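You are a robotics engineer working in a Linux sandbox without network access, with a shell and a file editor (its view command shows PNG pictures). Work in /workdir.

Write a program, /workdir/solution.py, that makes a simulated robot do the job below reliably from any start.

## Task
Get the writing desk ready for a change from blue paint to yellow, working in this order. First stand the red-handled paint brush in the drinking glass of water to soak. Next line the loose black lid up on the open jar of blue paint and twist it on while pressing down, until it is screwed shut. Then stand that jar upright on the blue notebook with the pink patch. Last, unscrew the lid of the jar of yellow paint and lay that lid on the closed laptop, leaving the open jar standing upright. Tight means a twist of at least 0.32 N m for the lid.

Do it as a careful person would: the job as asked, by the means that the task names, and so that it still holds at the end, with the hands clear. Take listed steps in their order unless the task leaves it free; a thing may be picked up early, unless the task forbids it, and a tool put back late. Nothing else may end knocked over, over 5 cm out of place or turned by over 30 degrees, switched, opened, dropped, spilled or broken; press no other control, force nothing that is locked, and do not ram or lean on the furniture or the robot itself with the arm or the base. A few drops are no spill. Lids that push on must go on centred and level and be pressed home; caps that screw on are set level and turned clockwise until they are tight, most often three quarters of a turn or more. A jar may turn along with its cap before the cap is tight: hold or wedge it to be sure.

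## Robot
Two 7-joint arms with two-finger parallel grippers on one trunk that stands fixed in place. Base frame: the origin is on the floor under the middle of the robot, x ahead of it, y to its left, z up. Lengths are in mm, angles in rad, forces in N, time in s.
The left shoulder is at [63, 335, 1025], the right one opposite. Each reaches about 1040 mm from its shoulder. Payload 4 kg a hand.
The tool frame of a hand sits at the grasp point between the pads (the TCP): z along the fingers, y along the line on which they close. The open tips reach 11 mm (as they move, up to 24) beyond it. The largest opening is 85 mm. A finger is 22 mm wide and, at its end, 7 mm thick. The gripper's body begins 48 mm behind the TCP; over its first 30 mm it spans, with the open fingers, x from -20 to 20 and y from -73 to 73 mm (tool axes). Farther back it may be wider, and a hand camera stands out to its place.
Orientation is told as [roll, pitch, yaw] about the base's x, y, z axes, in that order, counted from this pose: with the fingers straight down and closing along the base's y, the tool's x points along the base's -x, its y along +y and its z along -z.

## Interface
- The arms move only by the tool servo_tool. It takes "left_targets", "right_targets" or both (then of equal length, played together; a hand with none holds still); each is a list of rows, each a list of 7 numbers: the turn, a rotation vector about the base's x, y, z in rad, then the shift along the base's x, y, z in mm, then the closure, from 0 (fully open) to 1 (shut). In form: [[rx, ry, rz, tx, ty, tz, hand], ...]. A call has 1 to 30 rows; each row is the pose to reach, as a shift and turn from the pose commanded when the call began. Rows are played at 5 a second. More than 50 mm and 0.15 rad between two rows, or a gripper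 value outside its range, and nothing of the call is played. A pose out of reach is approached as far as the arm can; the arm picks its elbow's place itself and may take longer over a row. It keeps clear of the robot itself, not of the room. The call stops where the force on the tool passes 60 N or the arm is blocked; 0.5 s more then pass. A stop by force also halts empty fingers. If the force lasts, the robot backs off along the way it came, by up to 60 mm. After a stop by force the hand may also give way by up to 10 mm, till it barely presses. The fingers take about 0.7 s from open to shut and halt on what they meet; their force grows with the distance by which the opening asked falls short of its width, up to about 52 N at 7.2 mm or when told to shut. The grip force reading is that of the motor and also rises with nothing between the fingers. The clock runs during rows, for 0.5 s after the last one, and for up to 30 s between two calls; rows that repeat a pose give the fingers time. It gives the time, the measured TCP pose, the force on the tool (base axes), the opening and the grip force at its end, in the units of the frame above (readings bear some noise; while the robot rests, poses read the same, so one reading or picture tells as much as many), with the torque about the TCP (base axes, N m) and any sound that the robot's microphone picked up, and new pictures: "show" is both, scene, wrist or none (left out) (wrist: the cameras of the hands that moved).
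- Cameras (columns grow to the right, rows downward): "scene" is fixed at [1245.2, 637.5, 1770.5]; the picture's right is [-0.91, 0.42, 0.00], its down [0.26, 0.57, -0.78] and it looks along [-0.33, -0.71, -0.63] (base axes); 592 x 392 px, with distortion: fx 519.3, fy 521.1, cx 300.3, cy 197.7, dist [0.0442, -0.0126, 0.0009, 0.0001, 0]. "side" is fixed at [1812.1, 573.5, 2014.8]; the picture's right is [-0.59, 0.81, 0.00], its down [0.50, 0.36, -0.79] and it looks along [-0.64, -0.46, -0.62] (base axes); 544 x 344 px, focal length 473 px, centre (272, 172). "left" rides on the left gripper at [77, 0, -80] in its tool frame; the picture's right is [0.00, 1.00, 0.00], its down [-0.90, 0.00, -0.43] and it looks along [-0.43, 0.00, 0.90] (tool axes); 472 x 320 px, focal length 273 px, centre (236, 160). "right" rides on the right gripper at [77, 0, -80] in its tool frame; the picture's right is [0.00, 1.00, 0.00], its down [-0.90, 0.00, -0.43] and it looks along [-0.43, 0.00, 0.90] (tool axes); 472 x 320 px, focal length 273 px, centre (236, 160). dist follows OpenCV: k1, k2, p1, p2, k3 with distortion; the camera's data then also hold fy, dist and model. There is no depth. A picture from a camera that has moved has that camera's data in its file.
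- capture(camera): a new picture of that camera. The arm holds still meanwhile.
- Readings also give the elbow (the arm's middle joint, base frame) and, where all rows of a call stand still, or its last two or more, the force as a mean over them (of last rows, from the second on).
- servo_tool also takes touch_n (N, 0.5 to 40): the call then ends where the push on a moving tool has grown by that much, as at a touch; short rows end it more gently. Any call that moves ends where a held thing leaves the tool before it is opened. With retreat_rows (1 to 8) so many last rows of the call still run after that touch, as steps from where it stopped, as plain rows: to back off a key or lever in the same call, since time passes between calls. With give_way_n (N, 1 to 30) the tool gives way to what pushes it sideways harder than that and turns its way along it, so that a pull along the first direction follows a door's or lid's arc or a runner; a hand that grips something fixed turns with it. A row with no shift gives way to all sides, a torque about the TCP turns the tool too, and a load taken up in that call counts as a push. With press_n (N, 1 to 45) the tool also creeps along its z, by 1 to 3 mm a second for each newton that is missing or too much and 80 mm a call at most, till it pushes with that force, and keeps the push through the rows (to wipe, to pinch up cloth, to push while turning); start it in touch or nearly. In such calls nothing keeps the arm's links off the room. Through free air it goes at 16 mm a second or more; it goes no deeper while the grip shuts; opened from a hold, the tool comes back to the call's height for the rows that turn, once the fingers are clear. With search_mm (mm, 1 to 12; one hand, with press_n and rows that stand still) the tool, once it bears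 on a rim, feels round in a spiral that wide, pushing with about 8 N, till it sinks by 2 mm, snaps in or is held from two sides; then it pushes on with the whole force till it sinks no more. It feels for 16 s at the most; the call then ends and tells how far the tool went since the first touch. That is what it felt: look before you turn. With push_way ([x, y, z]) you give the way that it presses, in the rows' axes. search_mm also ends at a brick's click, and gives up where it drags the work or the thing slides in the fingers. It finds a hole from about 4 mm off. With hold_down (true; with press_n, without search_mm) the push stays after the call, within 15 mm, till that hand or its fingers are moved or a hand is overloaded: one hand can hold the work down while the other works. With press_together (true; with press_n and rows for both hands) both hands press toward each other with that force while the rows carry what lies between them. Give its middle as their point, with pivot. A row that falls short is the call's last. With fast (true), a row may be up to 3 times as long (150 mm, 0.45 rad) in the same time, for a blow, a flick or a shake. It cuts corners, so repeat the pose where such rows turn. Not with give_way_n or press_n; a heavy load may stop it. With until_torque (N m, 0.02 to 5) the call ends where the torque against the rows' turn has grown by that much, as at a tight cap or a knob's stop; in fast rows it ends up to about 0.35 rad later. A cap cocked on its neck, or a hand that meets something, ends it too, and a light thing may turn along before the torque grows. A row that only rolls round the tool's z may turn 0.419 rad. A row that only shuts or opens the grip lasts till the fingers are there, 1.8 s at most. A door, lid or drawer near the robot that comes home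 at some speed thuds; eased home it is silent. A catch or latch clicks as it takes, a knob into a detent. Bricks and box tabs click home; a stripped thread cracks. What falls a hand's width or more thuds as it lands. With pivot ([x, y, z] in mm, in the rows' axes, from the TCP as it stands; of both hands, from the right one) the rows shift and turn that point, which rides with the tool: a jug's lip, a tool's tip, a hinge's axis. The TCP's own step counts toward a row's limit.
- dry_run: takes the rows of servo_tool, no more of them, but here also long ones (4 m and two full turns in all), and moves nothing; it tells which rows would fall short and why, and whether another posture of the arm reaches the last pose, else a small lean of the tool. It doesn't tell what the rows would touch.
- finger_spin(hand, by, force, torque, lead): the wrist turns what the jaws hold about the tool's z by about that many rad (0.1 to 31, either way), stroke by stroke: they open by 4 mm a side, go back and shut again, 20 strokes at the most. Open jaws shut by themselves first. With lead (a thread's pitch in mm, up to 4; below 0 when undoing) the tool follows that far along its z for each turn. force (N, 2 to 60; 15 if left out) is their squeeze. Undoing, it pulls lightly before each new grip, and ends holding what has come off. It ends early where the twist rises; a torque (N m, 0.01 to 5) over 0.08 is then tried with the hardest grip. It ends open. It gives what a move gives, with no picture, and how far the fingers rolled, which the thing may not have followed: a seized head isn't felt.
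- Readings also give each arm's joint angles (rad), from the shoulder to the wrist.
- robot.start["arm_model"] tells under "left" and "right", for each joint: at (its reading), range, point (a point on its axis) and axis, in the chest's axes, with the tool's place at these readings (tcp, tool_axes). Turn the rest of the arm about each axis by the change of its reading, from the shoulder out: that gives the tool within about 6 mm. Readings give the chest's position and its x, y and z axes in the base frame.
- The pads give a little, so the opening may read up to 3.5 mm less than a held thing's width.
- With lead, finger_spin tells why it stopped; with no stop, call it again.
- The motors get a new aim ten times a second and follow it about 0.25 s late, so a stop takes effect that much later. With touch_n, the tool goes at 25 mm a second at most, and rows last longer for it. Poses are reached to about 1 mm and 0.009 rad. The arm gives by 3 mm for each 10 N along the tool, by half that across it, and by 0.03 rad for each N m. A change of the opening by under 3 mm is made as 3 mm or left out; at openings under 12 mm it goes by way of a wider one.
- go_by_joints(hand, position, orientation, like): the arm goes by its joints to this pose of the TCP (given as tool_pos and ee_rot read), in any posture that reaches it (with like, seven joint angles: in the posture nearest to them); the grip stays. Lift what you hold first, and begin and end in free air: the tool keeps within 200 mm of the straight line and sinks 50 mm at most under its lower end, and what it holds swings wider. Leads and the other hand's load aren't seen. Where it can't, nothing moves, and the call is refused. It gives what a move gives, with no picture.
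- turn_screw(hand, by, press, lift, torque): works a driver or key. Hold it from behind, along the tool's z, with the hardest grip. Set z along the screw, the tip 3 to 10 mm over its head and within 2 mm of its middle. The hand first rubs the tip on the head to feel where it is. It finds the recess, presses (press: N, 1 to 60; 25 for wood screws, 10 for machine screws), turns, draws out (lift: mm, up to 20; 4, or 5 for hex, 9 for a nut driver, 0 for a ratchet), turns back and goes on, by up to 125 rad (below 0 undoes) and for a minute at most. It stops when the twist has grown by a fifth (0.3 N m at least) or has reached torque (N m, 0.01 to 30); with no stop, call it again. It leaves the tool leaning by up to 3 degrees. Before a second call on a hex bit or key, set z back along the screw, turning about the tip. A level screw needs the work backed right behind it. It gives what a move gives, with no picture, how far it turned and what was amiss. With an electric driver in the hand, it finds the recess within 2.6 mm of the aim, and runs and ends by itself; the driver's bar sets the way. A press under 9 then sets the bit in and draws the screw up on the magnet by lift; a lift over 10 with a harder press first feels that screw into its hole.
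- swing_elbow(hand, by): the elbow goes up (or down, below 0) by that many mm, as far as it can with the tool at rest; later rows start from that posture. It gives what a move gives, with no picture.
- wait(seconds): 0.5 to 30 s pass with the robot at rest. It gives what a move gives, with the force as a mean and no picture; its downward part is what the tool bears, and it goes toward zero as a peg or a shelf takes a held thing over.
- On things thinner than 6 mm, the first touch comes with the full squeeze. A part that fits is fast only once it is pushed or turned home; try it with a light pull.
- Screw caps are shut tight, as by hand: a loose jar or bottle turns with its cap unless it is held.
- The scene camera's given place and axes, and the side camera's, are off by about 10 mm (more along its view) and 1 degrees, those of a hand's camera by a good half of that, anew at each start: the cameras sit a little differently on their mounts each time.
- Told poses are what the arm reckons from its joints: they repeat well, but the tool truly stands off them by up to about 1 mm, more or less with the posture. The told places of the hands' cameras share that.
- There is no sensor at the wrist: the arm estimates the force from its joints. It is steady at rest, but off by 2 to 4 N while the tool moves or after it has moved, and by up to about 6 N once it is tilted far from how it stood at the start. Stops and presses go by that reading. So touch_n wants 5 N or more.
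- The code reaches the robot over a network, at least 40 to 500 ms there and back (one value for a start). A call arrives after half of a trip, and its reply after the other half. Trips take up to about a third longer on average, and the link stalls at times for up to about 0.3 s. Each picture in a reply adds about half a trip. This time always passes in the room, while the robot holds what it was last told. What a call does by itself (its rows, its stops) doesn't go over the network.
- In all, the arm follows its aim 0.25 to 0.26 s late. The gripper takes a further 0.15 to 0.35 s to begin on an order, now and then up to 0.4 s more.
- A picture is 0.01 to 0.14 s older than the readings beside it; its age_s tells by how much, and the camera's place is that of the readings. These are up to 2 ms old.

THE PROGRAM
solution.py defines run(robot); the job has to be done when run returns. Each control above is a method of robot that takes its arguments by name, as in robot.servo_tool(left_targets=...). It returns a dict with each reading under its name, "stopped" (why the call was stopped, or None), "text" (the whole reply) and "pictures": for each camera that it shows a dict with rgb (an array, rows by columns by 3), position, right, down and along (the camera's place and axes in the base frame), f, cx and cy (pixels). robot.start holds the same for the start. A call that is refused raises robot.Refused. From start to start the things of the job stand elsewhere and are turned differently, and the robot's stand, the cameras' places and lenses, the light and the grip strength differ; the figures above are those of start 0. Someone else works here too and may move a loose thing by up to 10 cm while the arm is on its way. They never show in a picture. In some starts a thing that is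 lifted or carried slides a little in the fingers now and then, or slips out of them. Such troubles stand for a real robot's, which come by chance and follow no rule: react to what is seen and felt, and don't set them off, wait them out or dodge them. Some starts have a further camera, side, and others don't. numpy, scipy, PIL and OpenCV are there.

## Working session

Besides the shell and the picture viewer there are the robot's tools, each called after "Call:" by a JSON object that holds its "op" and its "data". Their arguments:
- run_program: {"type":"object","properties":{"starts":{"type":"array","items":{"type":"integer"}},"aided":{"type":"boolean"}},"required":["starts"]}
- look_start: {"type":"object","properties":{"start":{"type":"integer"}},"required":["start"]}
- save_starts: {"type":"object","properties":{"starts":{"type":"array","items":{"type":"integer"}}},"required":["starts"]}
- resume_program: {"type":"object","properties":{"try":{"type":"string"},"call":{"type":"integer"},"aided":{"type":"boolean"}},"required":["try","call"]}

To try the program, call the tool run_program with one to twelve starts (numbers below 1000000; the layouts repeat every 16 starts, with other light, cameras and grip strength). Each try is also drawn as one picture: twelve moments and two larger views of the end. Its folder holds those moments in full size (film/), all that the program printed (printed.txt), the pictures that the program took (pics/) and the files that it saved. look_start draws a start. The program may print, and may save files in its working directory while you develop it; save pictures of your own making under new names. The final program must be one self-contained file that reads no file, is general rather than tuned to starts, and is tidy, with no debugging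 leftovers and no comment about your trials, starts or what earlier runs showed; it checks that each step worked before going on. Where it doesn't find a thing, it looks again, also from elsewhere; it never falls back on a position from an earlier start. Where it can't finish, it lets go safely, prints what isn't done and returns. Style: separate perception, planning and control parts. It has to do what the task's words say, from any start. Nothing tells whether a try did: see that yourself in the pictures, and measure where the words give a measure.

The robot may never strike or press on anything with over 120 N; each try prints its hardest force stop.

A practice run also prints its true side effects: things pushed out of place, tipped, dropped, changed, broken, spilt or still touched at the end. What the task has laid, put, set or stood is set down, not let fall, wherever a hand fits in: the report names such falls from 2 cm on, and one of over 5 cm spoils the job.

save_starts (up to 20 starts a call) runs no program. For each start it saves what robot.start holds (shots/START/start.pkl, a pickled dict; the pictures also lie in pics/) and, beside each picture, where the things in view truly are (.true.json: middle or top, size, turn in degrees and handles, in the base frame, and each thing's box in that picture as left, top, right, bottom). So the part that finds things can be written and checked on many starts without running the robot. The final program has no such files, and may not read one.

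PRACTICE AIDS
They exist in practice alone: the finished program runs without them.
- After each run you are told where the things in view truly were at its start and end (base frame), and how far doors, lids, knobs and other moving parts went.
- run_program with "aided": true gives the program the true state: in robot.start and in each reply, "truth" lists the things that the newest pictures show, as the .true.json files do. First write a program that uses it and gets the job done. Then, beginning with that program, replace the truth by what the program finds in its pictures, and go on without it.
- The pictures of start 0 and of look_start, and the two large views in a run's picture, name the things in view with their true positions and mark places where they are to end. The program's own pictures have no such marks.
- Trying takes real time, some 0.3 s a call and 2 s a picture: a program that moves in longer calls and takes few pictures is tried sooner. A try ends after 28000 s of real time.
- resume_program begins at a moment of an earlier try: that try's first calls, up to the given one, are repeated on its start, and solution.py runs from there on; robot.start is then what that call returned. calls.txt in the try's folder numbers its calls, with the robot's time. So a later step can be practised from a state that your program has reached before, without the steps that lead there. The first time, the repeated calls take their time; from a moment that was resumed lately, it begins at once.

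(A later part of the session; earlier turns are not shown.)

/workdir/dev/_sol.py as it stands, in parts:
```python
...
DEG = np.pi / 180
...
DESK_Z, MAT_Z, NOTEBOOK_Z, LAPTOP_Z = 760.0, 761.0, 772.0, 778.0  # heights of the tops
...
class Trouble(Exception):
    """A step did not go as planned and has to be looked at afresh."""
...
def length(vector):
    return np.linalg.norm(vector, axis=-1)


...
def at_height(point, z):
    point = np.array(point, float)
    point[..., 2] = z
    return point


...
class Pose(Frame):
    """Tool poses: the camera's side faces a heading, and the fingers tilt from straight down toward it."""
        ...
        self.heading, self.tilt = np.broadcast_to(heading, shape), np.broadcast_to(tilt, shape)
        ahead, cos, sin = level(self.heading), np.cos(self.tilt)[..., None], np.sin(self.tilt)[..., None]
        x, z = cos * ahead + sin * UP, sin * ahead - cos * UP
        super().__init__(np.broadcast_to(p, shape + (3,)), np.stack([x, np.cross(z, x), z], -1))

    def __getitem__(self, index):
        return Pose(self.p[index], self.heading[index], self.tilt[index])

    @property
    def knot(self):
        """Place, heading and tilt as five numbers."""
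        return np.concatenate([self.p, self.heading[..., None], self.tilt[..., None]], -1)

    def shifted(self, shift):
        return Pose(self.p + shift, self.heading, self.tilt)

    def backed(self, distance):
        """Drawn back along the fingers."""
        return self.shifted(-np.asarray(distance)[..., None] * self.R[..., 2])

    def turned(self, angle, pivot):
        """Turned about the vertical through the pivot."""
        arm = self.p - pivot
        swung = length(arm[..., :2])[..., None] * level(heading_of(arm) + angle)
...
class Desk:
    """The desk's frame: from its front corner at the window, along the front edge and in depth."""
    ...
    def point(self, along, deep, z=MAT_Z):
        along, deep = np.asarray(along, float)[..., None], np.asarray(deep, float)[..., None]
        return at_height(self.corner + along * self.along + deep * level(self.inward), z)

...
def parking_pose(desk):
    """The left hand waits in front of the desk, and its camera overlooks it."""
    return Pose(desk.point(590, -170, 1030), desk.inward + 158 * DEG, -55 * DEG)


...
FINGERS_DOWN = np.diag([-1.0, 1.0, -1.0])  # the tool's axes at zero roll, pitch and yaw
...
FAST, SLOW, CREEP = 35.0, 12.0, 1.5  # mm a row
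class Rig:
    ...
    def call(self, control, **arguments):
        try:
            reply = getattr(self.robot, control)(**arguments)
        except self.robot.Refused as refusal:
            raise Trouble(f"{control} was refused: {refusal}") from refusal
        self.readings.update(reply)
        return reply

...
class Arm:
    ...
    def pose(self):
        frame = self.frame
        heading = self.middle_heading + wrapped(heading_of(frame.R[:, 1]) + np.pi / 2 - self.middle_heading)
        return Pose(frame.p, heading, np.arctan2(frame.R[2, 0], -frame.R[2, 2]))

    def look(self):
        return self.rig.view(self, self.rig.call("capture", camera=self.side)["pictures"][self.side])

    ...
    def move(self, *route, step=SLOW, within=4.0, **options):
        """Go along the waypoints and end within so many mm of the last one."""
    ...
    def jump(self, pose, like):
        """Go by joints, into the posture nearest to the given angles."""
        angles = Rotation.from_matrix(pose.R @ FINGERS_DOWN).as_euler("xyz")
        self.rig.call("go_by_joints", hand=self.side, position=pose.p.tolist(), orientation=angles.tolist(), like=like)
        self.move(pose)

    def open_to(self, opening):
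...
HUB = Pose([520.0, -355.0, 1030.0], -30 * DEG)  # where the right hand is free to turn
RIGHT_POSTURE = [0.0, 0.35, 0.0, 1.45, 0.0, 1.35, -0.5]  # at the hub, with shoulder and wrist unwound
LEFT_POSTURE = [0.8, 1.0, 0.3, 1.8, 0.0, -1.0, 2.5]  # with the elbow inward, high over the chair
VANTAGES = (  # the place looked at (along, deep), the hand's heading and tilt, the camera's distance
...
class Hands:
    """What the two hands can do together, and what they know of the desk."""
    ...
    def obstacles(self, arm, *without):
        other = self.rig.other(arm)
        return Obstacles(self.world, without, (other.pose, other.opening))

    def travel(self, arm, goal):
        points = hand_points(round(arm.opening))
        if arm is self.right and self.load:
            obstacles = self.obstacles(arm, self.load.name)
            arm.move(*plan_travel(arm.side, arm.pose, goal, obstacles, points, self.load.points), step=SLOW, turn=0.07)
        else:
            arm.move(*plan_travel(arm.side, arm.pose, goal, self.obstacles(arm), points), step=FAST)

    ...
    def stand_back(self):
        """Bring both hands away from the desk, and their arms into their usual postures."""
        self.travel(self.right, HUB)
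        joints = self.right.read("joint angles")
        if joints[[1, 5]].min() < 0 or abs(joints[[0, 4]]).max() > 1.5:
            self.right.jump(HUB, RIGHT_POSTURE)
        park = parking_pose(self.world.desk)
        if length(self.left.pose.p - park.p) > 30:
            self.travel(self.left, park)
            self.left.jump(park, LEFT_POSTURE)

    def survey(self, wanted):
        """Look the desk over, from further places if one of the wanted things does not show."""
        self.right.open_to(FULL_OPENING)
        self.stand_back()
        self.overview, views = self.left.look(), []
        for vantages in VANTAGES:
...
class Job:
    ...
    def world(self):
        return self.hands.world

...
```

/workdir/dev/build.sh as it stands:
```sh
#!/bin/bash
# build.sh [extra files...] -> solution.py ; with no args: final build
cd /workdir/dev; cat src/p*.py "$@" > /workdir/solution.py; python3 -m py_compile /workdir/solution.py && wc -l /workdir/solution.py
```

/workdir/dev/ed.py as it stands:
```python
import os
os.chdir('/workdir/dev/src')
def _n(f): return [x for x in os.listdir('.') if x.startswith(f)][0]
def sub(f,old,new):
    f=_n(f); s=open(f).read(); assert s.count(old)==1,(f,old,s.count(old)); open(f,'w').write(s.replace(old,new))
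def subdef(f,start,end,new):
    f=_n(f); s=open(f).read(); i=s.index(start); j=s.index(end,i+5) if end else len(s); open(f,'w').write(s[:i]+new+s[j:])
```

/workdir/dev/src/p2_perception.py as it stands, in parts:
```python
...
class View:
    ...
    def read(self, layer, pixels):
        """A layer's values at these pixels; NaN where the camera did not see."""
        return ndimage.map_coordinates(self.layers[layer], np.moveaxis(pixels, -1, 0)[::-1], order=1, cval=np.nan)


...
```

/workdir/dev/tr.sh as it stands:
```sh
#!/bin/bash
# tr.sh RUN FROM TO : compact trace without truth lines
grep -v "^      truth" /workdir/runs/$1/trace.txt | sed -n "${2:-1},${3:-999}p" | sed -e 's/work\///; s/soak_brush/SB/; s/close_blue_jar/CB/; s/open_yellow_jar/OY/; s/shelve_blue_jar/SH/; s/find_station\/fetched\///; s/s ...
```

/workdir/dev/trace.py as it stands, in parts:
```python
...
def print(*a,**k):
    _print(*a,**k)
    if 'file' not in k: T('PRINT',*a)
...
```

```bash
cd /workdir/dev; python3 - <<'E'
from ed import *
sub('p5','''RIGHT_POSTURE = [0.0, 0.35, 0.0, 1.45, 0.0, 1.35, -0.5]  # at the hub, with shoulder and wrist unwound
''','''STRAIGHT_WRIST = Pose([749.0, -225.0, 1102.0], 9 * DEG, 51 * DEG)  # where its wrist flips over in little room
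RIGHT_POSTURE = [0.15, 0.4, 0.0, 1.55, 0.0, 0.3, 0.0]  # at that place, with shoulder and wrist unwound
''')
sub('p5','''    def travel(self, arm, goal):
''','''    def travel(self, arm, goal, within=4.0):
''')
sub('p5','''self.obstacles(arm), points), step=FAST)''','''self.obstacles(arm), points), step=FAST, within=within)''')
sub('p5','''        joints = self.right.read("joint angles")
        if joints[[1, 5]].min() < 0 or abs(joints[[0, 4]]).max() > 1.5:
            self.right.jump(HUB, RIGHT_POSTURE)
        park = parking_pose(self.world.desk)
        if length(self.left.pose.p - park.p) > 30:
            self.travel(self.left, park)
            self.left.jump(park, LEFT_POSTURE)
''','''        park = parking_pose(self.world.desk)
        if length(self.left.pose.p - park.p) > 30:
            self.travel(self.left, park)
            self.left.jump(park, LEFT_POSTURE)
        if self.right.wound:
            self.travel(self.right, STRAIGHT_WRIST, within=40.0)
            if self.right.wound:
                self.right.jump(STRAIGHT_WRIST, RIGHT_POSTURE)
            self.travel(self.right, HUB)
''')
sub('p4','''    def look(self):
''','''    @property
    def wound(self):
        """Whether shoulder or wrist has gone over into its mirrored posture, with little travel left."""
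        joints = self.read("joint angles")
        return joints[[1, 5]].min() < 0 or abs(joints[[0, 4]]).max() > 1.5

    def look(self):
''')
sub('p4','''        angles = Rotation.from_matrix(pose.R @ FINGERS_DOWN).as_euler("xyz")
        self.rig.call("go_by_joints", hand=self.side, position=pose.p.tolist(), orientation=angles.tolist(), like=like)
        self.move(pose)
''','''        angles = Rotation.from_matrix(pose.R @ FINGERS_DOWN).as_euler("xyz").tolist()
        stop = self.rig.call("go_by_joints", hand=self.side, position=pose.p.tolist(), orientation=angles,
                             like=like)["stopped"]
        if stop:
            raise Trouble(f"the {self.side} hand was {stop}")
        self.move(pose)
''')
E
cat > x5.py <<'E'


def run(robot):
    hands = Hands(robot)
    park = hands.left.pose
    inward = float(park.heading) - 158 * DEG
    desk = Desk(np.zeros(3), inward)
    desk = Desk(at_height(park.p - desk.point(590, -170, 0), MAT_Z), inward)
    hands.world.desk = desk
    print(desk, hands.right.read("joint angles"))
    hands.stand_back()
    print(hands.right.read("joint angles"))
E
./build.sh trace.py x5.py; grep -n "corner\|Desk(" src/p2_perception.py | head
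```

```text
1886 /workdir/solution.py
12:def corners_of(boxes):
187:def polygon(layer, corners, height, side=0, count=20):
188:    """The sides through these corners, which run counterclockwise round the thing."""
189:    corners = np.c_[corners, np.full(len(corners), height)]
190:    runs = np.diff(corners, axis=0)
191:    points = corners[:-1] + np.linspace(0.08, 0.92, count)[:, None, None] * runs
217:    corners = np.array([(1, 1), (-1, 1), (-1, -1), (1, -1), (1, 1)]) * size / 2
218:    edges = polygon(layer, corners, height, 1), polygon(layer, corners, near_height, -1)
223:    """From the desk's corner, x in depth: bare wood and notebook have colour, the mat and the room little."""
332:    corners = [600.0, -250.0, DESK_Z] + square_grid(600, 6)
```

Call:
{"op": "resume_program", "data": {"try": "041_start4036", "call": 91}}

```text
start 4036: the program ran to its end; ended at 185 s after 5 calls; force stops 0; side effects: none; picture: runs/045_start4036/film.png
truly, at the start (base frame, mm): paint brush middle [504.0, -497.0, 776.0], turned -135.0 degrees; water glass top [776.0, -408.0, 770.0], turned -126.0 degrees; paint jar middle [897.0, -424.0, 795.0], turned 128.0 degrees; notebook middle [576.0, -506.0, 766.0], turned 138.0 degrees; paint jar middle [821.0, -198.0, 795.0], turned 135.0 degrees; laptop middle [1078.0, -109.0, 766.0], turned -19.0 degrees; potted snake plant middle [410.0, -812.0, 895.0], turned 135.0 degrees; window planter middle [141.0, -726.0, 915.0], turned 171.0 degrees; desk lamp arm middle [657.0, -702.0, 1034.0], turned to -0.3 degrees (shut -10.0, open 80.0); stone middle [340.0, -778.0, 807.0], turned 171.0 degrees; desk lamp switch middle [633.0, -634.0, 795.0], turned to -0.0 degrees (shut 0.0, open 50.0); charm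 drawing middle [603.0, -843.0, 1009.0], turned 171.0 degrees; desk lamp head middle [719.0, -646.0, 1223.0], turned to 0.0 degrees (shut -50.0, open 10.0); charm drawing middle [602.0, -843.0, 1145.0], turned 171.0 degrees; lid middle [651.0, -354.0, 769.0], turned 135.0 degrees; desk lamp middle [653.0, -660.0, 789.0], turned 135.0 degrees
truly, at the end (base frame, mm): paint brush middle [504.0, -497.0, 776.0], turned -135.0 degrees; water glass top [736.0, -410.0, 770.0], turned -127.0 degrees; paint jar middle [708.0, -276.0, 795.0], turned 96.0 degrees; notebook middle [576.0, -506.0, 766.0], turned 138.0 degrees; paint jar middle [821.0, -198.0, 795.0], turned 135.0 degrees; laptop middle [1078.0, -109.0, 766.0], turned -19.0 degrees; lid middle [591.0, -475.0, 779.0], turned 134.0 degrees; drinking glass middle [736.0, -410.0, 824.0], turned -127.0 degrees; lid middle [821.0, -199.0, 826.0], turned 135.0 degrees; desk lamp arm middle [657.0, -702.0, 1034.0], turned to -0.3 degrees (shut -10.0, open 80.0); desk lamp head middle [719.0, -646.0, 1223.0], turned to 0.0 degrees (shut -50.0, open 10.0); desk lamp middle [653.0, -660.0, 789.0], turned 135.0 degrees; desk tray middle [721.0, -644.0, 783.0], turned 135.0 degrees; binder clip jaw middle [887.0, -578.0, 1139.0], turned to -0.0 degrees (shut 0.0, open 30.0)
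truly, parts that move: desk lamp arm turns from -10 (shut) to 80 (open) degrees: -0.3 at the start, -0.3 to -0.3 on the way, -0.3 at the end; desk lamp switch turns from 0 (shut) to 50 (open) degrees: -0 at the start, -0 to -0 on the way, -0 at the end; desk lamp head turns from -50 (shut) to 10 (open) degrees: 0 at the start, 0 to 0 on the way, 0 at the end; binder clip jaw turns from 0 (shut) to 30 (open) degrees: -0 at the start, -0 to -0 on the way, -0 at the end; binder clip jaw turns from 0 (shut) to 30 (open) degrees: -0 at the start, -0 to -0 on the way, -0 at the end; binder clip jaw turns from 0 (shut) to 30 (open) degrees: -0 at the start, -0 to -0 on the way, -0 at the end; binder clip jaw turns from 0 (shut) to 30 (open) degrees: -0 at the start, -0 to -0 on the way, -0 at the end
Desk(corner=array([ 411.27344766, -506.16909532,  761.        ]), inward=-0.7821292605855819) [-0.478  0.456 -0.658  1.422 -2.864 -1.354  2.433]
[ 0.143  0.377  0.295  1.452 -0.112  1.325 -0.367]
```

```bash
cd /workdir; Q=1 dev/tr.sh 045_start4036
```

```text
PRINT Desk(corner=array([ 411.27344766, -506.16909532,  761.        ]), inward=-0.7821292605855819) [-0.478  0.456 -0.658  1.422 -2.864 -1.354  2.433]
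1 171.1 stand_back/travel/move R 1  [520.5 -355.2 1029.6] h-30.2 t-0.0 w85.1 F [-1 1 -0] Tz [0.11] oTz [-0.46] q [-0.5 0.5 -0.7 1.4 -2.9 -1.4 2.4] 
2 173.9 stand_back/travel/move R 10  [748.1 -225.1 1101.7] h9.3 t50.8 w85.1 F [-1 1 -3] Tz [-0.13] oTz [-0.38] q [-0.3 0.5 -0.6 1.5 -2.3 -0.4 2.5] 
3 181.8 stand_back/jump R 0  [749.2 -224.6 1102.3] h9.1 t51.0 w85.1 F [-0 1 -1] Tz [-0.16] oTz [-0.44] q [0.1 0.4 0.0 1.5 -0.0 0.3 0.0] 
4 182.7 stand_back/jump/move R 1  [748.9 -225.5 1102.1] h9.1 t51.0 w85.1 F [-0 1 -2] Tz [-0.15] oTz [-0.43] q [0.1 0.4 0.0 1.5 -0.0 0.3 0.0] 
5 185.3 stand_back/travel/move R 10  [519.1 -354.4 1029.9] h-30.1 t0.2 w85.1 F [0 2 -1] Tz [0.16] oTz [-0.45] q [0.1 0.4 0.3 1.5 -0.1 1.3 -0.4] 
PRINT [ 0.143  0.377  0.295  1.452 -0.112  1.325 -0.367]
```

Call:
{"op": "resume_program", "data": {"try": "033_start3127", "call": 45}}

```text
start 3127: the program ran to its end; ended at 115 s after 5 calls; force stops 0; side effects: none; picture: runs/046_start3127/film.png
truly, at the start (base frame, mm): paint brush middle [469.0, -532.0, 776.0], turned -135.0 degrees; water glass top [717.0, -436.0, 770.0], turned -21.0 degrees; paint jar middle [653.0, -311.0, 795.0], turned -152.0 degrees; notebook middle [541.0, -541.0, 766.0], turned 138.0 degrees; paint jar middle [785.0, -234.0, 795.0], turned 135.0 degrees; laptop middle [996.0, -317.0, 766.0], turned 53.0 degrees; desk lamp arm middle [621.0, -737.0, 1034.0], turned to -0.3 degrees (shut -10.0, open 80.0); desk lamp head middle [683.0, -682.0, 1223.0], turned to 0.0 degrees (shut -50.0, open 10.0); lid middle [615.0, -389.0, 769.0], turned 135.0 degrees; desk lamp switch middle [598.0, -670.0, 795.0], turned to -0.0 degrees (shut 0.0, open 50.0); drinking glass middle [717.0, -435.0,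 823.0], turned -21.0 degrees; knitted scarf middle [349.0, 177.0, 699.0], its own corners [[333.0, 95.0, 504.0], [515.0, 234.0, 557.0], [347.0, 238.0, 382.0], [291.0, 152.0, 388.0]], 12% lying open; desk lamp middle [617.0, -695.0, 789.0], turned 135.0 degrees; potted snake plant middle [375.0, -847.0, 895.0], turned 135.0 degrees; charm drawing middle [568.0, -878.0, 1009.0], turned 171.0 degrees; binder clip jaw middle [852.0, -613.0, 1139.0], turned to -0.0 degrees (shut 0.0, open 30.0)
truly, at the end (base frame, mm): paint brush middle [739.0, -456.0, 878.0], turned -126.0 degrees; water glass top [717.0, -436.0, 770.0], turned -21.0 degrees; paint jar middle [653.0, -311.0, 795.0], turned -152.0 degrees; notebook middle [541.0, -541.0, 766.0], turned 138.0 degrees; paint jar middle [785.0, -234.0, 795.0], turned 135.0 degrees; laptop middle [996.0, -317.0, 766.0], turned 53.0 degrees; lid middle [615.0, -389.0, 769.0], turned 135.0 degrees; drinking glass middle [717.0, -435.0, 823.0], turned -21.0 degrees; lid middle [786.0, -234.0, 826.0], turned 135.0 degrees; desk lamp arm middle [621.0, -737.0, 1034.0], turned to -0.3 degrees (shut -10.0, open 80.0); desk lamp head middle [683.0, -682.0, 1223.0], turned to 0.0 degrees (shut -50.0, open 10.0); binder clip jaw middle [852.0, -613.0, 1139.0], turned to -0.0 degrees (shut 0.0, open 30.0); desk lamp middle [617.0, -695.0, 789.0], turned 135.0 degrees; binder clip jaw middle [875.0, -590.0, 1139.0], turned to -0.0 degrees (shut 0.0, open 30.0); desk tray middle [686.0, -679.0, 783.0], turned 135.0 degrees
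truly, parts that move: desk lamp arm turns from -10 (shut) to 80 (open) degrees: -0.3 at the start, -0.3 to -0.3 on the way, -0.3 at the end; desk lamp head turns from -50 (shut) to 10 (open) degrees: 0 at the start, 0 to 0 on the way, 0 at the end; desk lamp switch turns from 0 (shut) to 50 (open) degrees: -0 at the start, -0 to -0 on the way, -0 at the end; binder clip jaw turns from 0 (shut) to 30 (open) degrees: -0 at the start, -0 to -0 on the way, -0 at the end; binder clip jaw turns from 0 (shut) to 30 (open) degrees: -0 at the start, -0 to -0 on the way, -0 at the end; binder clip jaw turns from 0 (shut) to 30 (open) degrees: -0 at the start, -0 to -0 on the way, -0 at the end; binder clip jaw turns from 0 (shut) to 30 (open) degrees: -0 at the start, -0 to -0 on the way, -0 at the end; laptop lid turns from 0 (shut) to 105 (open) degrees: -0 at the start, -0 to -0 on the way, -0 at the end
Desk(corner=array([ 367.38739214, -543.34200979,  761.        ]), inward=-0.7726547749695389) [-0.564  0.497 -0.822  1.419 -2.777 -1.379  2.351]
[ 0.131  0.379  0.278  1.445 -0.105  1.33  -0.368]
```

```bash
cd /workdir; Q=1 dev/tr.sh 046_start3127; ls runs | tail -3
```

```text
PRINT Desk(corner=array([ 367.38739214, -543.34200979,  761.        ]), inward=-0.7726547749695389) [-0.564  0.497 -0.822  1.419 -2.777 -1.379  2.351]
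1 99.8 stand_back/travel/move R 1  [519.8 -354.9 1030.1] h-30.1 t0.1 w84.8 F [1 1 0] Tz [-0.06] oTz [0.26] q [-0.6 0.5 -0.8 1.4 -2.8 -1.4 2.3] 
2 103.2 stand_back/travel/move R 10  [749.8 -226.1 1102.4] h8.9 t50.7 w84.8 F [-3 0 2] Tz [-0.18] oTz [0.25] q [-0.4 0.5 -0.8 1.5 -2.2 -0.5 2.4] 
3 111.6 stand_back/jump R 0  [748.7 -224.5 1101.4] h9.3 t51.2 w84.8 F [-2 -0 1] Tz [-0.01] oTz [0.29] q [0.1 0.4 -0.0 1.6 -0.0 0.3 0.0] 
4 112.4 stand_back/jump/move R 1  [749.5 -225.1 1102.7] h8.8 t51.0 w84.8 F [-2 1 1] Tz [-0.15] oTz [0.31] q [0.2 0.4 0.0 1.5 -0.0 0.3 0.0] 
5 115.0 stand_back/travel/move R 10  [519.8 -355.1 1030.1] h-30.0 t0.0 w85.3 F [0 2 2] Tz [-0.03] oTz [0.47] q [0.1 0.4 0.3 1.4 -0.1 1.3 -0.4] 
PRINT [ 0.131  0.379  0.278  1.445 -0.105  1.33  -0.368]
044_start4071
045_start4036
046_start3127
```

```bash
cd /workdir/dev; cat src/p2_perception.py
```

```text
# ======================================================================================
# Perception: pictures, the hand cameras' true mounts, and finding things
# ======================================================================================

def ramp(value, start, end):
    """Rises from 0 at start to 1 at end."""
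    return np.clip((value - start) / (end - start), 0, 1)


def corners_of(boxes):
    picks = np.array(list(itertools.product((0, 1), repeat=3)))
    return boxes[:, picks, np.arange(3)]


def smoothed(picture):
    return cv2.GaussianBlur(np.float32(picture["rgb"]), (0, 0), 0.7) + 4


def white_of(pictures):
    """The colour of the bright, nearly colourless parts of the pictures."""
    log = np.log(np.concatenate([smoothed(picture)[::3, ::3].reshape(-1, 3) for picture in pictures]))
    log = log[log.mean(1) >= np.median(log.mean(1))]
    grey, cast = log.mean(1), np.zeros(3)
    for tolerance in (0.15, 0.08, 0.05):
        off = abs(log - grey[:, None] - cast).max(1)
        neutral = off <= max(tolerance, np.percentile(off, 1))
        cast = np.median(log[neutral] - grey[neutral, None], 0)
    return np.exp(cast + np.median(grey[neutral]))


@dataclass(frozen=True)
class Calibration:
    mount: np.ndarray  # how a camera sits off its told pose: mm and mrad in its own axes
    white: np.ndarray  # the colour in which it shows light grey


class View:
    """A hand camera's picture. Blockers are sets of points whose outlines hide the room."""

    def __init__(self, picture, blockers=(), calibration=None):
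        self.picture, self.blockers = picture, blockers
        self.calibration = calibration or Calibration(np.zeros(6), white_of([picture]))
        self.told = Frame(picture["position"], np.stack([picture[key] for key in ("right", "down", "along")], -1))
        self.camera = self.mounted(self.calibration.mount)
        self.focal, self.middle = picture["f"], np.array([picture["cx"], picture["cy"]]) - 0.5

    def mounted(self, mount):
        return Frame(self.told.to_base(mount[:3]), self.told.R @ Rotation.from_rotvec(mount[3:] / 1000).as_matrix())

    def project(self, points):
        seen = self.camera.to_own(points)
        return self.middle + self.focal * seen[..., :2] / np.maximum(seen[..., 2:], 1.0)

    @cached_property
    def hidden(self):
        mask = np.zeros(self.picture["rgb"].shape[:2], np.uint8)
        for points in self.blockers:
            if self.camera.to_own(points)[:, 2].max() > 20:
                cv2.fillConvexPoly(mask, cv2.convexHull(np.int32(self.project(points).clip(-9999, 9999))), 1)
        return cv2.dilate(mask, np.ones((11, 11))) > 0

    @cached_property
    def layers(self):
        """Maps of how much each pixel looks like each material, free of the camera's colour cast."""
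        colour = smoothed(self.picture) / self.calibration.white
        light = colour.mean(-1)
        green, blue = np.moveaxis(np.diff(np.log(colour)), -1, 0)  # against red, against green
        warm = -(green + blue)
        bright = colour.max(-1)
        dimness = bright / np.maximum(cv2.morphologyEx(bright, cv2.MORPH_CLOSE, np.ones((91, 91))), 0.85)
        on_black = np.float32(cv2.dilate(dimness, np.ones((7, 7))) < 0.6)
        around = cv2.blur(light * on_black, (41, 41)) / np.maximum(cv2.blur(on_black, (41, 41)), 1e-3)
        red = ramp(green, -0.05, -0.8) * ramp(blue, -0.22, -0.1)
        layers = {
            "shade": -light,
            "black": ramp(dimness, 0.62, 0.47) * ramp(np.hypot(green, blue), 0.45, 0.3),  # even where it shines
            "gloom": np.where(on_black, np.clip(4 * (around / light - 1), -0.5, 1), np.nan),  # shadows on black
            "colour": ramp(np.hypot(green, blue), 0.1, 0.22) * ramp(light, 0.15, 0.3),
            "wood": ramp(warm, 0.18, 0.35) * ramp(blue, -0.02, -0.08),
            "navy": ramp(blue, 0.3, 0.7),
            "yellow": ramp(blue, -0.35, -0.7) * ramp(green, -0.5, -0.35),
            "ruddy": -green,
            "red": red,
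            "streak": red * (cv2.dilate(cv2.erode(red, np.ones((13, 13))), np.ones((31, 31))) < 0.5),  # red and thin
            "tint": ramp(green, 0.02, 0.11) * ramp(green, 0.5, 0.35) * ramp(light, 0.25, 0.4),
            "cover": np.max([ramp(green, 0.15, 0.4) * ramp(blue, 0.1, 0.17) * ramp(light, 0.5, 0.7),  # light blue
                             ramp(green, -0.05, -0.12) * ramp(blue, -0.06, -0.02) * ramp(light, 0.8, 1.0),  # pink
                             ramp(light + abs(green), 1.3, 1.5) * ramp(light, 0.85, 1.05)], 0),  # under the lamp
        }
        return {name: np.where(self.hidden, np.nan, layer) for name, layer in layers.items()}

    def seen_in(self, frame):
        """The same view, of points that are given in this frame."""
        view = copy.copy(self)
        view.hidden, view.camera = self.hidden, Frame(frame.to_own(self.camera.p), frame.R.T @ self.camera.R)
        return view

    def read(self, layer, pixels):
        """A layer's values at these pixels; NaN where the camera did not see."""
        return ndimage.map_coordinates(self.layers[layer], np.moveaxis(pixels, -1, 0)[::-1], order=1, cval=np.nan)


def mean_seen(values, axis=0):
    """The mean of the values that are not NaN; NaN where there is none."""
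    count = np.isfinite(values).sum(axis)
    return np.where(count > 0, np.nansum(values, axis) / np.maximum(count, 1), np.nan)


# Edges of a wide open finger in the tool's frame: their two ends, and a small step to the darker side
FINGER_EDGES = np.array([[(11, 43.6, -24), (11, 43.6, 8), (0, -0.4, 0)],
                         [(11, 49, -24), (11, 49, -4), (0, 0.4, 0)],
                         [(11, 44, -25), (11, 48.5, -25), (0, 0, -0.5)],
                         [(-7, 42.5, 10.3), (7, 42.5, 10.3), (0, 0, -1.2)],
                         [(-11, 42.5, -20), (-11, 42.5, 6), (0.8, 0, 0)]])


def fit_fingers(views, hand, mount):
    """The mount, shifted so that the open fingers show where they are. The hand is that of the last view."""
    light = np.log(np.mean([smoothed(view.picture) for view in views], (0, -1)))
    start, end, darker = np.moveaxis(np.r_[FINGER_EDGES, FINGER_EDGES * (1, -1, 1)], 1, 0)
    view, points = views[-1], np.linspace(start, end, 10)
    sides = view.told.to_own(hand.to_base(np.array([points - darker, points + darker]).reshape(2, -1, 3)))
    for step in (0.7, 0.15):
        shifts = mount[:3] + step * (np.indices((21, 21, 21)).reshape(3, -1).T - 10)
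        seen = (sides[:, None] - shifts[:, None]) @ Rotation.from_rotvec(mount[3:] / 1000).as_matrix()
        pixels = view.middle + view.focal * seen[..., :2] / seen[..., 2:]
        bright, dark = ndimage.map_coordinates(light, np.moveaxis(pixels, -1, 0)[::-1], order=1, cval=np.nan)
        mount = np.r_[shifts[np.argmax(np.nansum(bright - dark, -1))], mount[3:]]
    return mount


def calibrate(views, hand):
    """A camera's calibration: the mount for which its fingers fit and the rays to matched features meet."""
    sift, matcher, features, pairs = cv2.SIFT_create(contrastThreshold=0.02), cv2.BFMatcher(), [], []
    for view in views:
        free = np.uint8(~ndimage.binary_dilation(view.hidden, iterations=12))
        keys, descriptors = sift.detectAndCompute(cv2.cvtColor(view.picture["rgb"], cv2.COLOR_RGB2GRAY), free)
        if len(keys) > 8:
            spots = (cv2.KeyPoint_convert(keys) - 0.25 - view.middle) / view.focal
            features.append((view, np.c_[spots, np.ones(len(keys))], descriptors))

    def misses(mount, first, second, rays_a, rays_b):
        a, b = first.mounted(mount), second.mounted(mount)
        base, rays_a, rays_b = unit(b.p - a.p), rays_a @ a.R.T, rays_b @ b.R.T
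        across_a, across_b = np.cross(base, rays_a), np.cross(base, rays_b)
        spread = np.hypot(length((across_a @ b.R)[:, :2]), length((across_b @ a.R)[:, :2]))
        return first.focal * np.sum(rays_a * across_b, 1) / spread

    for (first, rays_a, codes_a), (second, rays_b, codes_b) in itertools.combinations(features, 2):
        matches = [(best.queryIdx, best.trainIdx) for best, runner_up in matcher.knnMatch(codes_a, codes_b, k=2)
                   if best.distance < 0.75 * runner_up.distance]
        if len(matches) >= 8 and length(first.told.p - second.told.p) > 20:
            a, b = np.transpose(matches)
            likely = abs(misses(np.zeros(6), first, second, rays_a[a], rays_b[b])) < 10
            if likely.sum() >= 8:
                pairs.append((first, second, rays_a[a][likely], rays_b[b][likely]))

    def residuals(mount):
        return np.concatenate([misses(mount, *pair) for pair in pairs] + [mount / [12, 12, 12, 20, 20, 20]])

    mount = np.zeros(6)
    for scale in (2.0, 0.6):
        mount = optimize.least_squares(residuals, mount, loss="cauchy", f_scale=scale).x
    for _ in range(3):
        mount = fit_fingers(views, hand, mount)
        mount[3:] = optimize.least_squares(lambda turn: residuals(np.r_[mount[:3], turn]), mount[3:],
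                                           loss="cauchy", f_scale=0.6).x
    return Calibration(mount, white_of([view.picture for view in views]))


@dataclass(frozen=True)
class Edge:
    """Points of an outline in a thing's own frame, with more of a layer inside than outside."""
    layer: str
    points: np.ndarray
    outward: np.ndarray
    side: int = 0  # 1: counts only where it faces away from the camera, -1: toward it


def circle(layer, radius, height, side):
    outward = level(np.arange(0, 360, 8) * DEG)
    return Edge(layer, radius * outward + height * UP, outward, side)


def polygon(layer, corners, height, side=0, count=20):
    """The sides through these corners, which run counterclockwise round the thing."""
    corners = np.c_[corners, np.full(len(corners), height)]
    runs = np.diff(corners, axis=0)
    points = corners[:-1] + np.linspace(0.08, 0.92, count)[:, None, None] * runs
    return Edge(layer, points.reshape(-1, 3), np.tile(unit(np.cross(runs, UP)), (count, 1)), side)


@dataclass(frozen=True)
class Look:
    """How a thing shows in pictures: a patch of some material for finding, edges for measuring."""
    layer: str
    heights: tuple  # of the patch, above the thing's foot
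    pattern: callable  # tells which offsets (x, y) lie on the patch and which beside it
    reach: float  # of the pattern
    edges: tuple
    least: float  # the score from which the thing counts as seen
    headings: tuple = (0.0,)  # the ways it can be turned


def round_look(layer, heights, radius, edges, least):
    def disc(x, y):
        return np.hypot(x, y) < radius - 4, abs(np.hypot(x, y) - radius - 13) < 5
    return Look(layer, heights, disc, radius + 20, edges, least)


def slab_look(layer, size, height, near_height):
    def rectangle(x, y):
        inset = np.minimum(size[0] / 2 - abs(x), size[1] / 2 - abs(y))
        return inset > 3, abs(inset + 14) < 9
    corners = np.array([(1, 1), (-1, 1), (-1, -1), (1, -1), (1, 1)]) * size / 2
    edges = polygon(layer, corners, height, 1), polygon(layer, corners, near_height, -1)
    return Look(layer, (height,), rectangle, np.hypot(*size) / 2 + 30, edges, 0.45, np.arange(0, 180, 3) * DEG)


def desk_pattern(x, y):
    """From the desk's corner, x in depth: bare wood and notebook have colour, the mat and the room little."""
    return ((x > 0) & (x < 38) & (y > 0) & (y < 600) | (x > 0) & (x < 240) & (y > 0) & (y < 60),
            (abs(x - 170) < 170) & (abs(y + 30) < 28) | (abs(x - 80) < 34) & (abs(y - 420) < 170))


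def brush_pattern(x, y):
    """From the brush's middle, x toward the end of the tapering handle."""
    half_width = np.interp(x, (0, 120), (BRUSH_RADIUS, 0.5))
    flanks = (abs(x - 20) < 100) & (abs(abs(y) - 10) < 3)
    return (x > FERRULE) & (x < 120) & (abs(y) < half_width), flanks | (x < FERRULE) & (x > -120) & (abs(y) < 9)


def shadow_pattern(x, y):
    """On the black laptop, a black lid shows only by the shadow round it."""
    return abs(np.hypot(x, y) - 28) < 5, abs(np.hypot(x, y) - 52) < 6


EXPECTED = 1.3  # a jar's lid may shine in the lamp's light, so its score counts more where it was last seen
FERRULE = -78.0  # where the red handle begins, from the brush's middle
DESK = Look("colour", (0.0,), desk_pattern, 620, (polygon("wood", [(0, 620), (0, 0), (230, 0)], 0.0, 1, 40),),
            0.5, np.arange(-72, -17, 3) * DEG)
NOTEBOOK = slab_look("cover", NOTEBOOK_SIZE, NOTEBOOK_Z - MAT_Z, NOTEBOOK_Z - MAT_Z)
LAPTOP = slab_look("black", LAPTOP_SIZE, LAPTOP_Z - MAT_Z, 0.0)
BRUSH = Look("red", (BRUSH_RADIUS,), brush_pattern, 125,
             (polygon("red", [(110, 2), (0, 4.2), (FERRULE, 3), (FERRULE, -3), (0, -4.2), (110, -2)], BRUSH_RADIUS),),
             0.2, np.arange(0, 360, 2) * DEG)
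LID = round_look("black", (LID_HEIGHT,), LID_RADIUS, (circle("shade", 25.3, 12, 1), circle("shade", 25.3, 0, -1)), 0.62)
LID_ON_BLACK = Look("gloom", (6.0,), shadow_pattern, 60, (circle("gloom", 34, 0, 0),), 0.6)
CAPPED_JAR = round_look("black", (CAPPED_HEIGHT,), LID_RADIUS,
                        (circle("shade", 25.3, 70, 1), circle("shade", 25, 52, -1)), 0.6)
BLUE_JAR = round_look("navy", (55.0,), 19,
                      (circle("navy", 22.5, 44, 1), circle("navy", 21, 66, -1), circle("shade", 25, 52, -1)), 0.35)
YELLOW_JAR = round_look("yellow", (55.0,), 19, (circle("shade", 25, 52, -1),), 0.3)
GLASS = round_look("tint", (40.0, 80.0, 120.0), 38, (circle("tint", 41.5, 124, 1), circle("tint", 32, 1, -1)), 0.25)


def square_grid(reach, step):
    """Horizontal offsets round zero."""
    steps = np.arange(-reach, reach + step / 2, step)
    return np.stack(np.meshgrid(steps, steps, [0.0], indexing="ij"), -1)[:, :, 0]


def peak(score):
    return np.unravel_index(np.argmax(score), score.shape)


def pattern_scores(views, look, feet, headings):
    """How well a thing would explain the views, for each heading and each cell of a grid."""
    plan = mean_seen(np.array([view.read(look.layer, view.project(feet + height * UP))
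                               for view in views for height in look.heights]))
    step_i, step_j = (at_height(step - feet[0, 0], 0) for step in (feet[1, 0], feet[0, 1]))
    cells = np.arange(-int(look.reach / length(step_i)), int(look.reach / length(step_i)) + 1)
    offsets = cells[:, None, None] * step_i + cells[None, :, None] * step_j
    images = np.float32(np.nan_to_num(plan)), np.float32(np.isfinite(plan))

    def mean_over(region):
        kernel = np.float32(region / region.sum())
        total, seen = (cv2.filter2D(image, -1, kernel, borderType=cv2.BORDER_CONSTANT) for image in images)
        return total / np.maximum(seen, 0.7)

    regions = (look.pattern(offsets @ level(heading), offsets @ level(heading + np.pi / 2)) for heading in headings)
    return np.array([mean_over(on) - mean_over(beside) for on, beside in regions])


def edge_contrast(view, edge, feet, heading):
    """The step of a layer across an outline, summed, with the thing at each cell of a grid."""
    turn = Rotation.from_rotvec(heading * UP)
    points, outward, middle = turn.apply(edge.points), turn.apply(edge.outward), feet.mean((0, 1))
    counts = edge.side * np.sum(outward * (middle + points - view.camera.p), -1) >= 0
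    points, outward = points[counts], outward[counts]
    origin = view.project(middle + points)
    along = unit(view.project(middle + points + np.cross(UP, outward)) - origin + 1e-9)
    across = view.project(middle + points + outward) - origin
    across = unit(across - np.sum(across * along, -1, keepdims=True) * along + 1e-9)
    pixels = view.project(feet[:, :, None] + points)
    return np.nansum(view.read(edge.layer, pixels - across) - view.read(edge.layer, pixels + across), -1)


def snap(views, look, foot, heading, reach):
    """Move and turn a thing's outline onto the edges that the views show."""
    turns = np.arange(-4, 5) * 0.6 * DEG if len(look.headings) > 1 else np.zeros(1)
    for _ in range(2):
        feet = foot + square_grid(reach, reach / 7)
        contrast = np.array([sum(edge_contrast(view, edge, feet, heading + turn)
                                 for view in views for edge in look.edges) for turn in turns])
        best = peak(contrast)
        foot, heading, reach, turns = feet[best[1:]], heading + turns[best[0]], reach / 4, turns / 4
    return foot, heading


def find(views, look, feet, weights=1.0, headings=None):
    """Foot and heading of a thing that stands at one of a grid's weighted cells; None if it is not seen."""
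    headings = look.headings if headings is None else headings
    scores = pattern_scores(views, look, feet, headings) * weights
    best = peak(scores)
    if scores[best] < look.least:
        return None
    return snap(views, look, feet[best[1:]], headings[best[0]], 2 * apart(feet[0, 0], feet[0, 1]) + 1)


def find_near(views, look, foot, heading, radius):
    """As find, for a thing that should still be about where it was."""
    feet = foot + square_grid(look.reach + radius, 2.0)
    headings = heading + np.arange(-8, 9, 2) * DEG if len(look.headings) > 1 else None
    weight = EXPECTED if look is CAPPED_JAR else 1.0
    return find(views, look, feet, weight * (apart(feet, foot) < radius), headings)


def find_desk(views):
    corners = [600.0, -250.0, DESK_Z] + square_grid(600, 6)
    found = find(views, DESK, corners, apart(corners, np.array([350.0, -500.0, 0.0])) < 280)
    return found and Desk(*found)


def look_of(world, name):
    if name in world.capped:
        return CAPPED_JAR
    return {"blue_jar": BLUE_JAR, "yellow_jar": YELLOW_JAR, "lid": LID, "glass": GLASS}[name]


def find_again(views, world, name):
    """The foot of a round thing that is about where it was, or None."""
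    found = find_near(views, look_of(world, name), getattr(world, name), 0.0, 8.0)
    return found and found[0]


def glass_change(before, after, glass):
    """The share of the glass's silhouette that differs between two views from one pose."""
    corners = before.project(glass + corners_of(np.array([[(-1, -1, 0), (1, 1, 1)]]))[0] * (50, 50, GLASS_HEIGHT))
    pixels = np.stack(np.meshgrid(*map(np.arange, corners.min(0), corners.max(0))), -1)
    then, now = before.read("tint", pixels), after.read("tint", pixels)
    return np.sum((abs(now - then) > 0.6) & (after.read("red", pixels) < 0.1)) / max(np.sum(then > 0.6), 1)


def brush_at(foot, heading):
    middle, half = foot + BRUSH_RADIUS * UP, BRUSH_LENGTH / 2 * level(heading)
    return Brush(middle - half, middle + half)


def find_brush_again(views, brush):
    """A brush that lies about where it did, or None."""
    found = find_near(views, BRUSH, brush.foot, brush.heading, 18.0)
    return found and brush_at(*found)


def find_held_brush(before, after, hand, held):
    """How the brush lies between the fingers of the other hand, in that tool's frame; or None.

    So thin a thing shows best by what has turned redder since an earlier view from the same pose.
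    """
    facing = np.sign(hand.to_own(after.camera.p)[1])
    plane = Frame(np.zeros(3), np.array([[1, 0, 0], [0, 0, facing], [0, -facing, 0]]))
    flat, view = held.mapped(plane.to_own), after.seen_in(hand).seen_in(plane)
    view.layers = {"red": ramp(after.layers["ruddy"] - before.layers["ruddy"], 0.04, 0.4)}
    middle = at_height(flat.at(BRUSH_LENGTH / 2), -BRUSH_RADIUS)
    feet = middle + square_grid(BRUSH.reach + 70, 2.0)
    found = find([view], BRUSH, feet, apart(feet, middle) < 70, flat.heading + np.arange(-60, 61, 2) * DEG)
    if found is None:
        return None
    seen = brush_at(*found).mapped(plane.to_base)
    slid = held.tip @ held.axis - seen.tip @ seen.axis  # its ends show poorly, and it only slides downward
    return seen.mapped(lambda points: points + (slid - np.clip(slid, 0, 15)) * seen.axis)


def find_standing_brush(views, glass):
    """The brush that stands on the floor of the glass and leans on its rim, or None."""
    floor = square_grid(24, 4).reshape(-1, 1, 3)
    tips = glass + GLASS_FLOOR * UP + floor[length(floor[:, 0]) <= 24]
    axes = unit(glass + GLASS_HEIGHT * UP + (GLASS_RADIUS - 7) * level(np.arange(0, 360, 4) * DEG) - tips)
    handles = tips[..., None, :] + np.arange(90, 225, 9)[:, None] * axes[..., None, :]
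    streaks = np.array([view.read("streak", view.project(handles)) for view in views])
    redness = np.nan_to_num(mean_seen(streaks)).mean(-1)
    tip, rim = peak(redness * (0.5 + length(axes[..., :2])))  # it tends to slide until it leans far
    return Brush(tips[tip, 0], tips[tip, 0] + BRUSH_LENGTH * axes[tip, rim]) if redness[tip, rim] > 0.45 else None


def find_lying_brush(views, world):
    feet = world.desk.grid((-120, 900), (-150, 440), 2)
    feet[..., 2] = world.surface(feet)
    found = find(views, BRUSH, feet, open_desk(world.desk, feet))
    return found and brush_at(*found)


def open_desk(desk, feet, rim=0.0):
    """Which places are on the part of the desk that the job is about, so far from its edges and its tray."""
    along, deep = desk.coordinates(feet)
    off_tray = (along > 255 + rim) | (deep < 235 - rim)
    return (along > 10 + rim) & (along < 820) & (deep > rim) & (deep < 400 - rim) & off_tray


def find_jars(views, feet, allowed, before):
    """Feet by name, and which are capped. Capped jars look alike and are told by their last places."""
    jars, closed = {}, []
    opened = before.yellow_jar is not None and apart(feet, before.yellow_jar) < 130
    for name, look, likely in (("blue_jar", BLUE_JAR, True), ("yellow_jar", YELLOW_JAR, opened)):
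        found = find(views, look, feet, allowed & likely)
        if found:
            jars[name], allowed = found[0], allowed & (apart(feet, found[0]) > 50)
    unseen = [name for name in ("blue_jar", "yellow_jar") if name not in jars]
    trust = np.where(before.desk.coordinates(feet)[0] < 70, 0.7, 1.0)  # the floor past the desk's end looks black too
    for name in before.capped:
        trust[apart(feet, getattr(before, name)) < 15] = EXPECTED
    for _ in unseen:
        found = find(views, CAPPED_JAR, feet, allowed * trust)
        if not found:
            return jars, frozenset()
        closed, allowed = closed + [found[0]], allowed & (apart(feet, found[0]) > 50)
    if len(closed) == 2:
        if before.blue_jar is None:
            return jars, frozenset()
        closed = min(closed, closed[::-1], key=lambda pair: np.sqrt(apart(pair[0], before.blue_jar))
                     + np.sqrt(apart(pair[1], before.yellow_jar)))
    return {**jars, **dict(zip(unseen, closed))}, frozenset(unseen)


def find_things(views, before):
    """The world as the views show it, with None for what they do not show."""
    world = World(before.desk)
    for name, look, size, height in (("notebook", NOTEBOOK, NOTEBOOK_SIZE, NOTEBOOK_Z),
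                                     ("laptop", LAPTOP, LAPTOP_SIZE, LAPTOP_Z)):
        found = find(views, look, world.desk.grid((-100, 1100), (-100, 460), 4))
        setattr(world, name, found and Slab(at_height(found[0], height), found[1], size))
    feet = world.desk.grid((-40, 960), (-40, 460), 3)
    feet[..., 2] = world.surface(feet)
    allowed = open_desk(world.desk, feet, 18)
    if world.laptop:
        allowed &= world.laptop.inset(feet) < -15
    jars, capped = find_jars(views, feet, allowed, before)
    for jar in jars.values():
        allowed &= apart(feet, jar) > 50
    glass, lid = find(views, GLASS, feet, allowed), None
    if len(capped) < 2:
        lid = find(views, LID, feet, allowed)
        if world.laptop and not lid:
            lid = find(views, LID_ON_BLACK, feet, world.laptop.inset(feet) > 22)
    world = replace(world, **jars, capped=capped, glass=glass and glass[0], lid=lid and lid[0])
    world.brush = (glass and find_standing_brush(views, world.glass)) or find_lying_brush(views, world)
    return world
```

```bash
cd /workdir/dev; export OMP_NUM_THREADS=1; ./build.sh; awk 'length>120' ../solution.py; python3 -m pyflakes ../solution.py 2>&1 | head; cp ../solution.py final_v2.py; (timeout 500 python3 mock.py 4 > /tmp/m4.txt 2>&1 &  timeout 500 python3 mock.py 7 > /tmp/m7.txt 2>&1; wait); tail -5 /tmp/m4.txt /tmp/m7.txt | cut -c1-250
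```

```text
1820 /workdir/solution.py
python3.13: No module named pyflakestail: option used in invalid context -- 5
```

```bash
cd /workdir/dev; for f in /tmp/m4.txt /tmp/m7.txt; do tail -n 5 $f | cut -c1-250; done
```

```text
4 g(330,207) b(404,303) [lid lid t0 z35>(153,123)] [glas glass t72 z12>(302,180)] [blue jar t28 z12>(378,80)] lean-39 [blue jar t0 z35>(140,135)] [lid lid t12 z16>(439,74)] [lid lid t44 z41>(672,154)] DONE 24s
7 g(319,184) b(361,51) lean-57 (way rL 0s +336) [blue jar t0 z35>(139,133)] [lid lid t24 z16>(493,257)] DONE 11s
```

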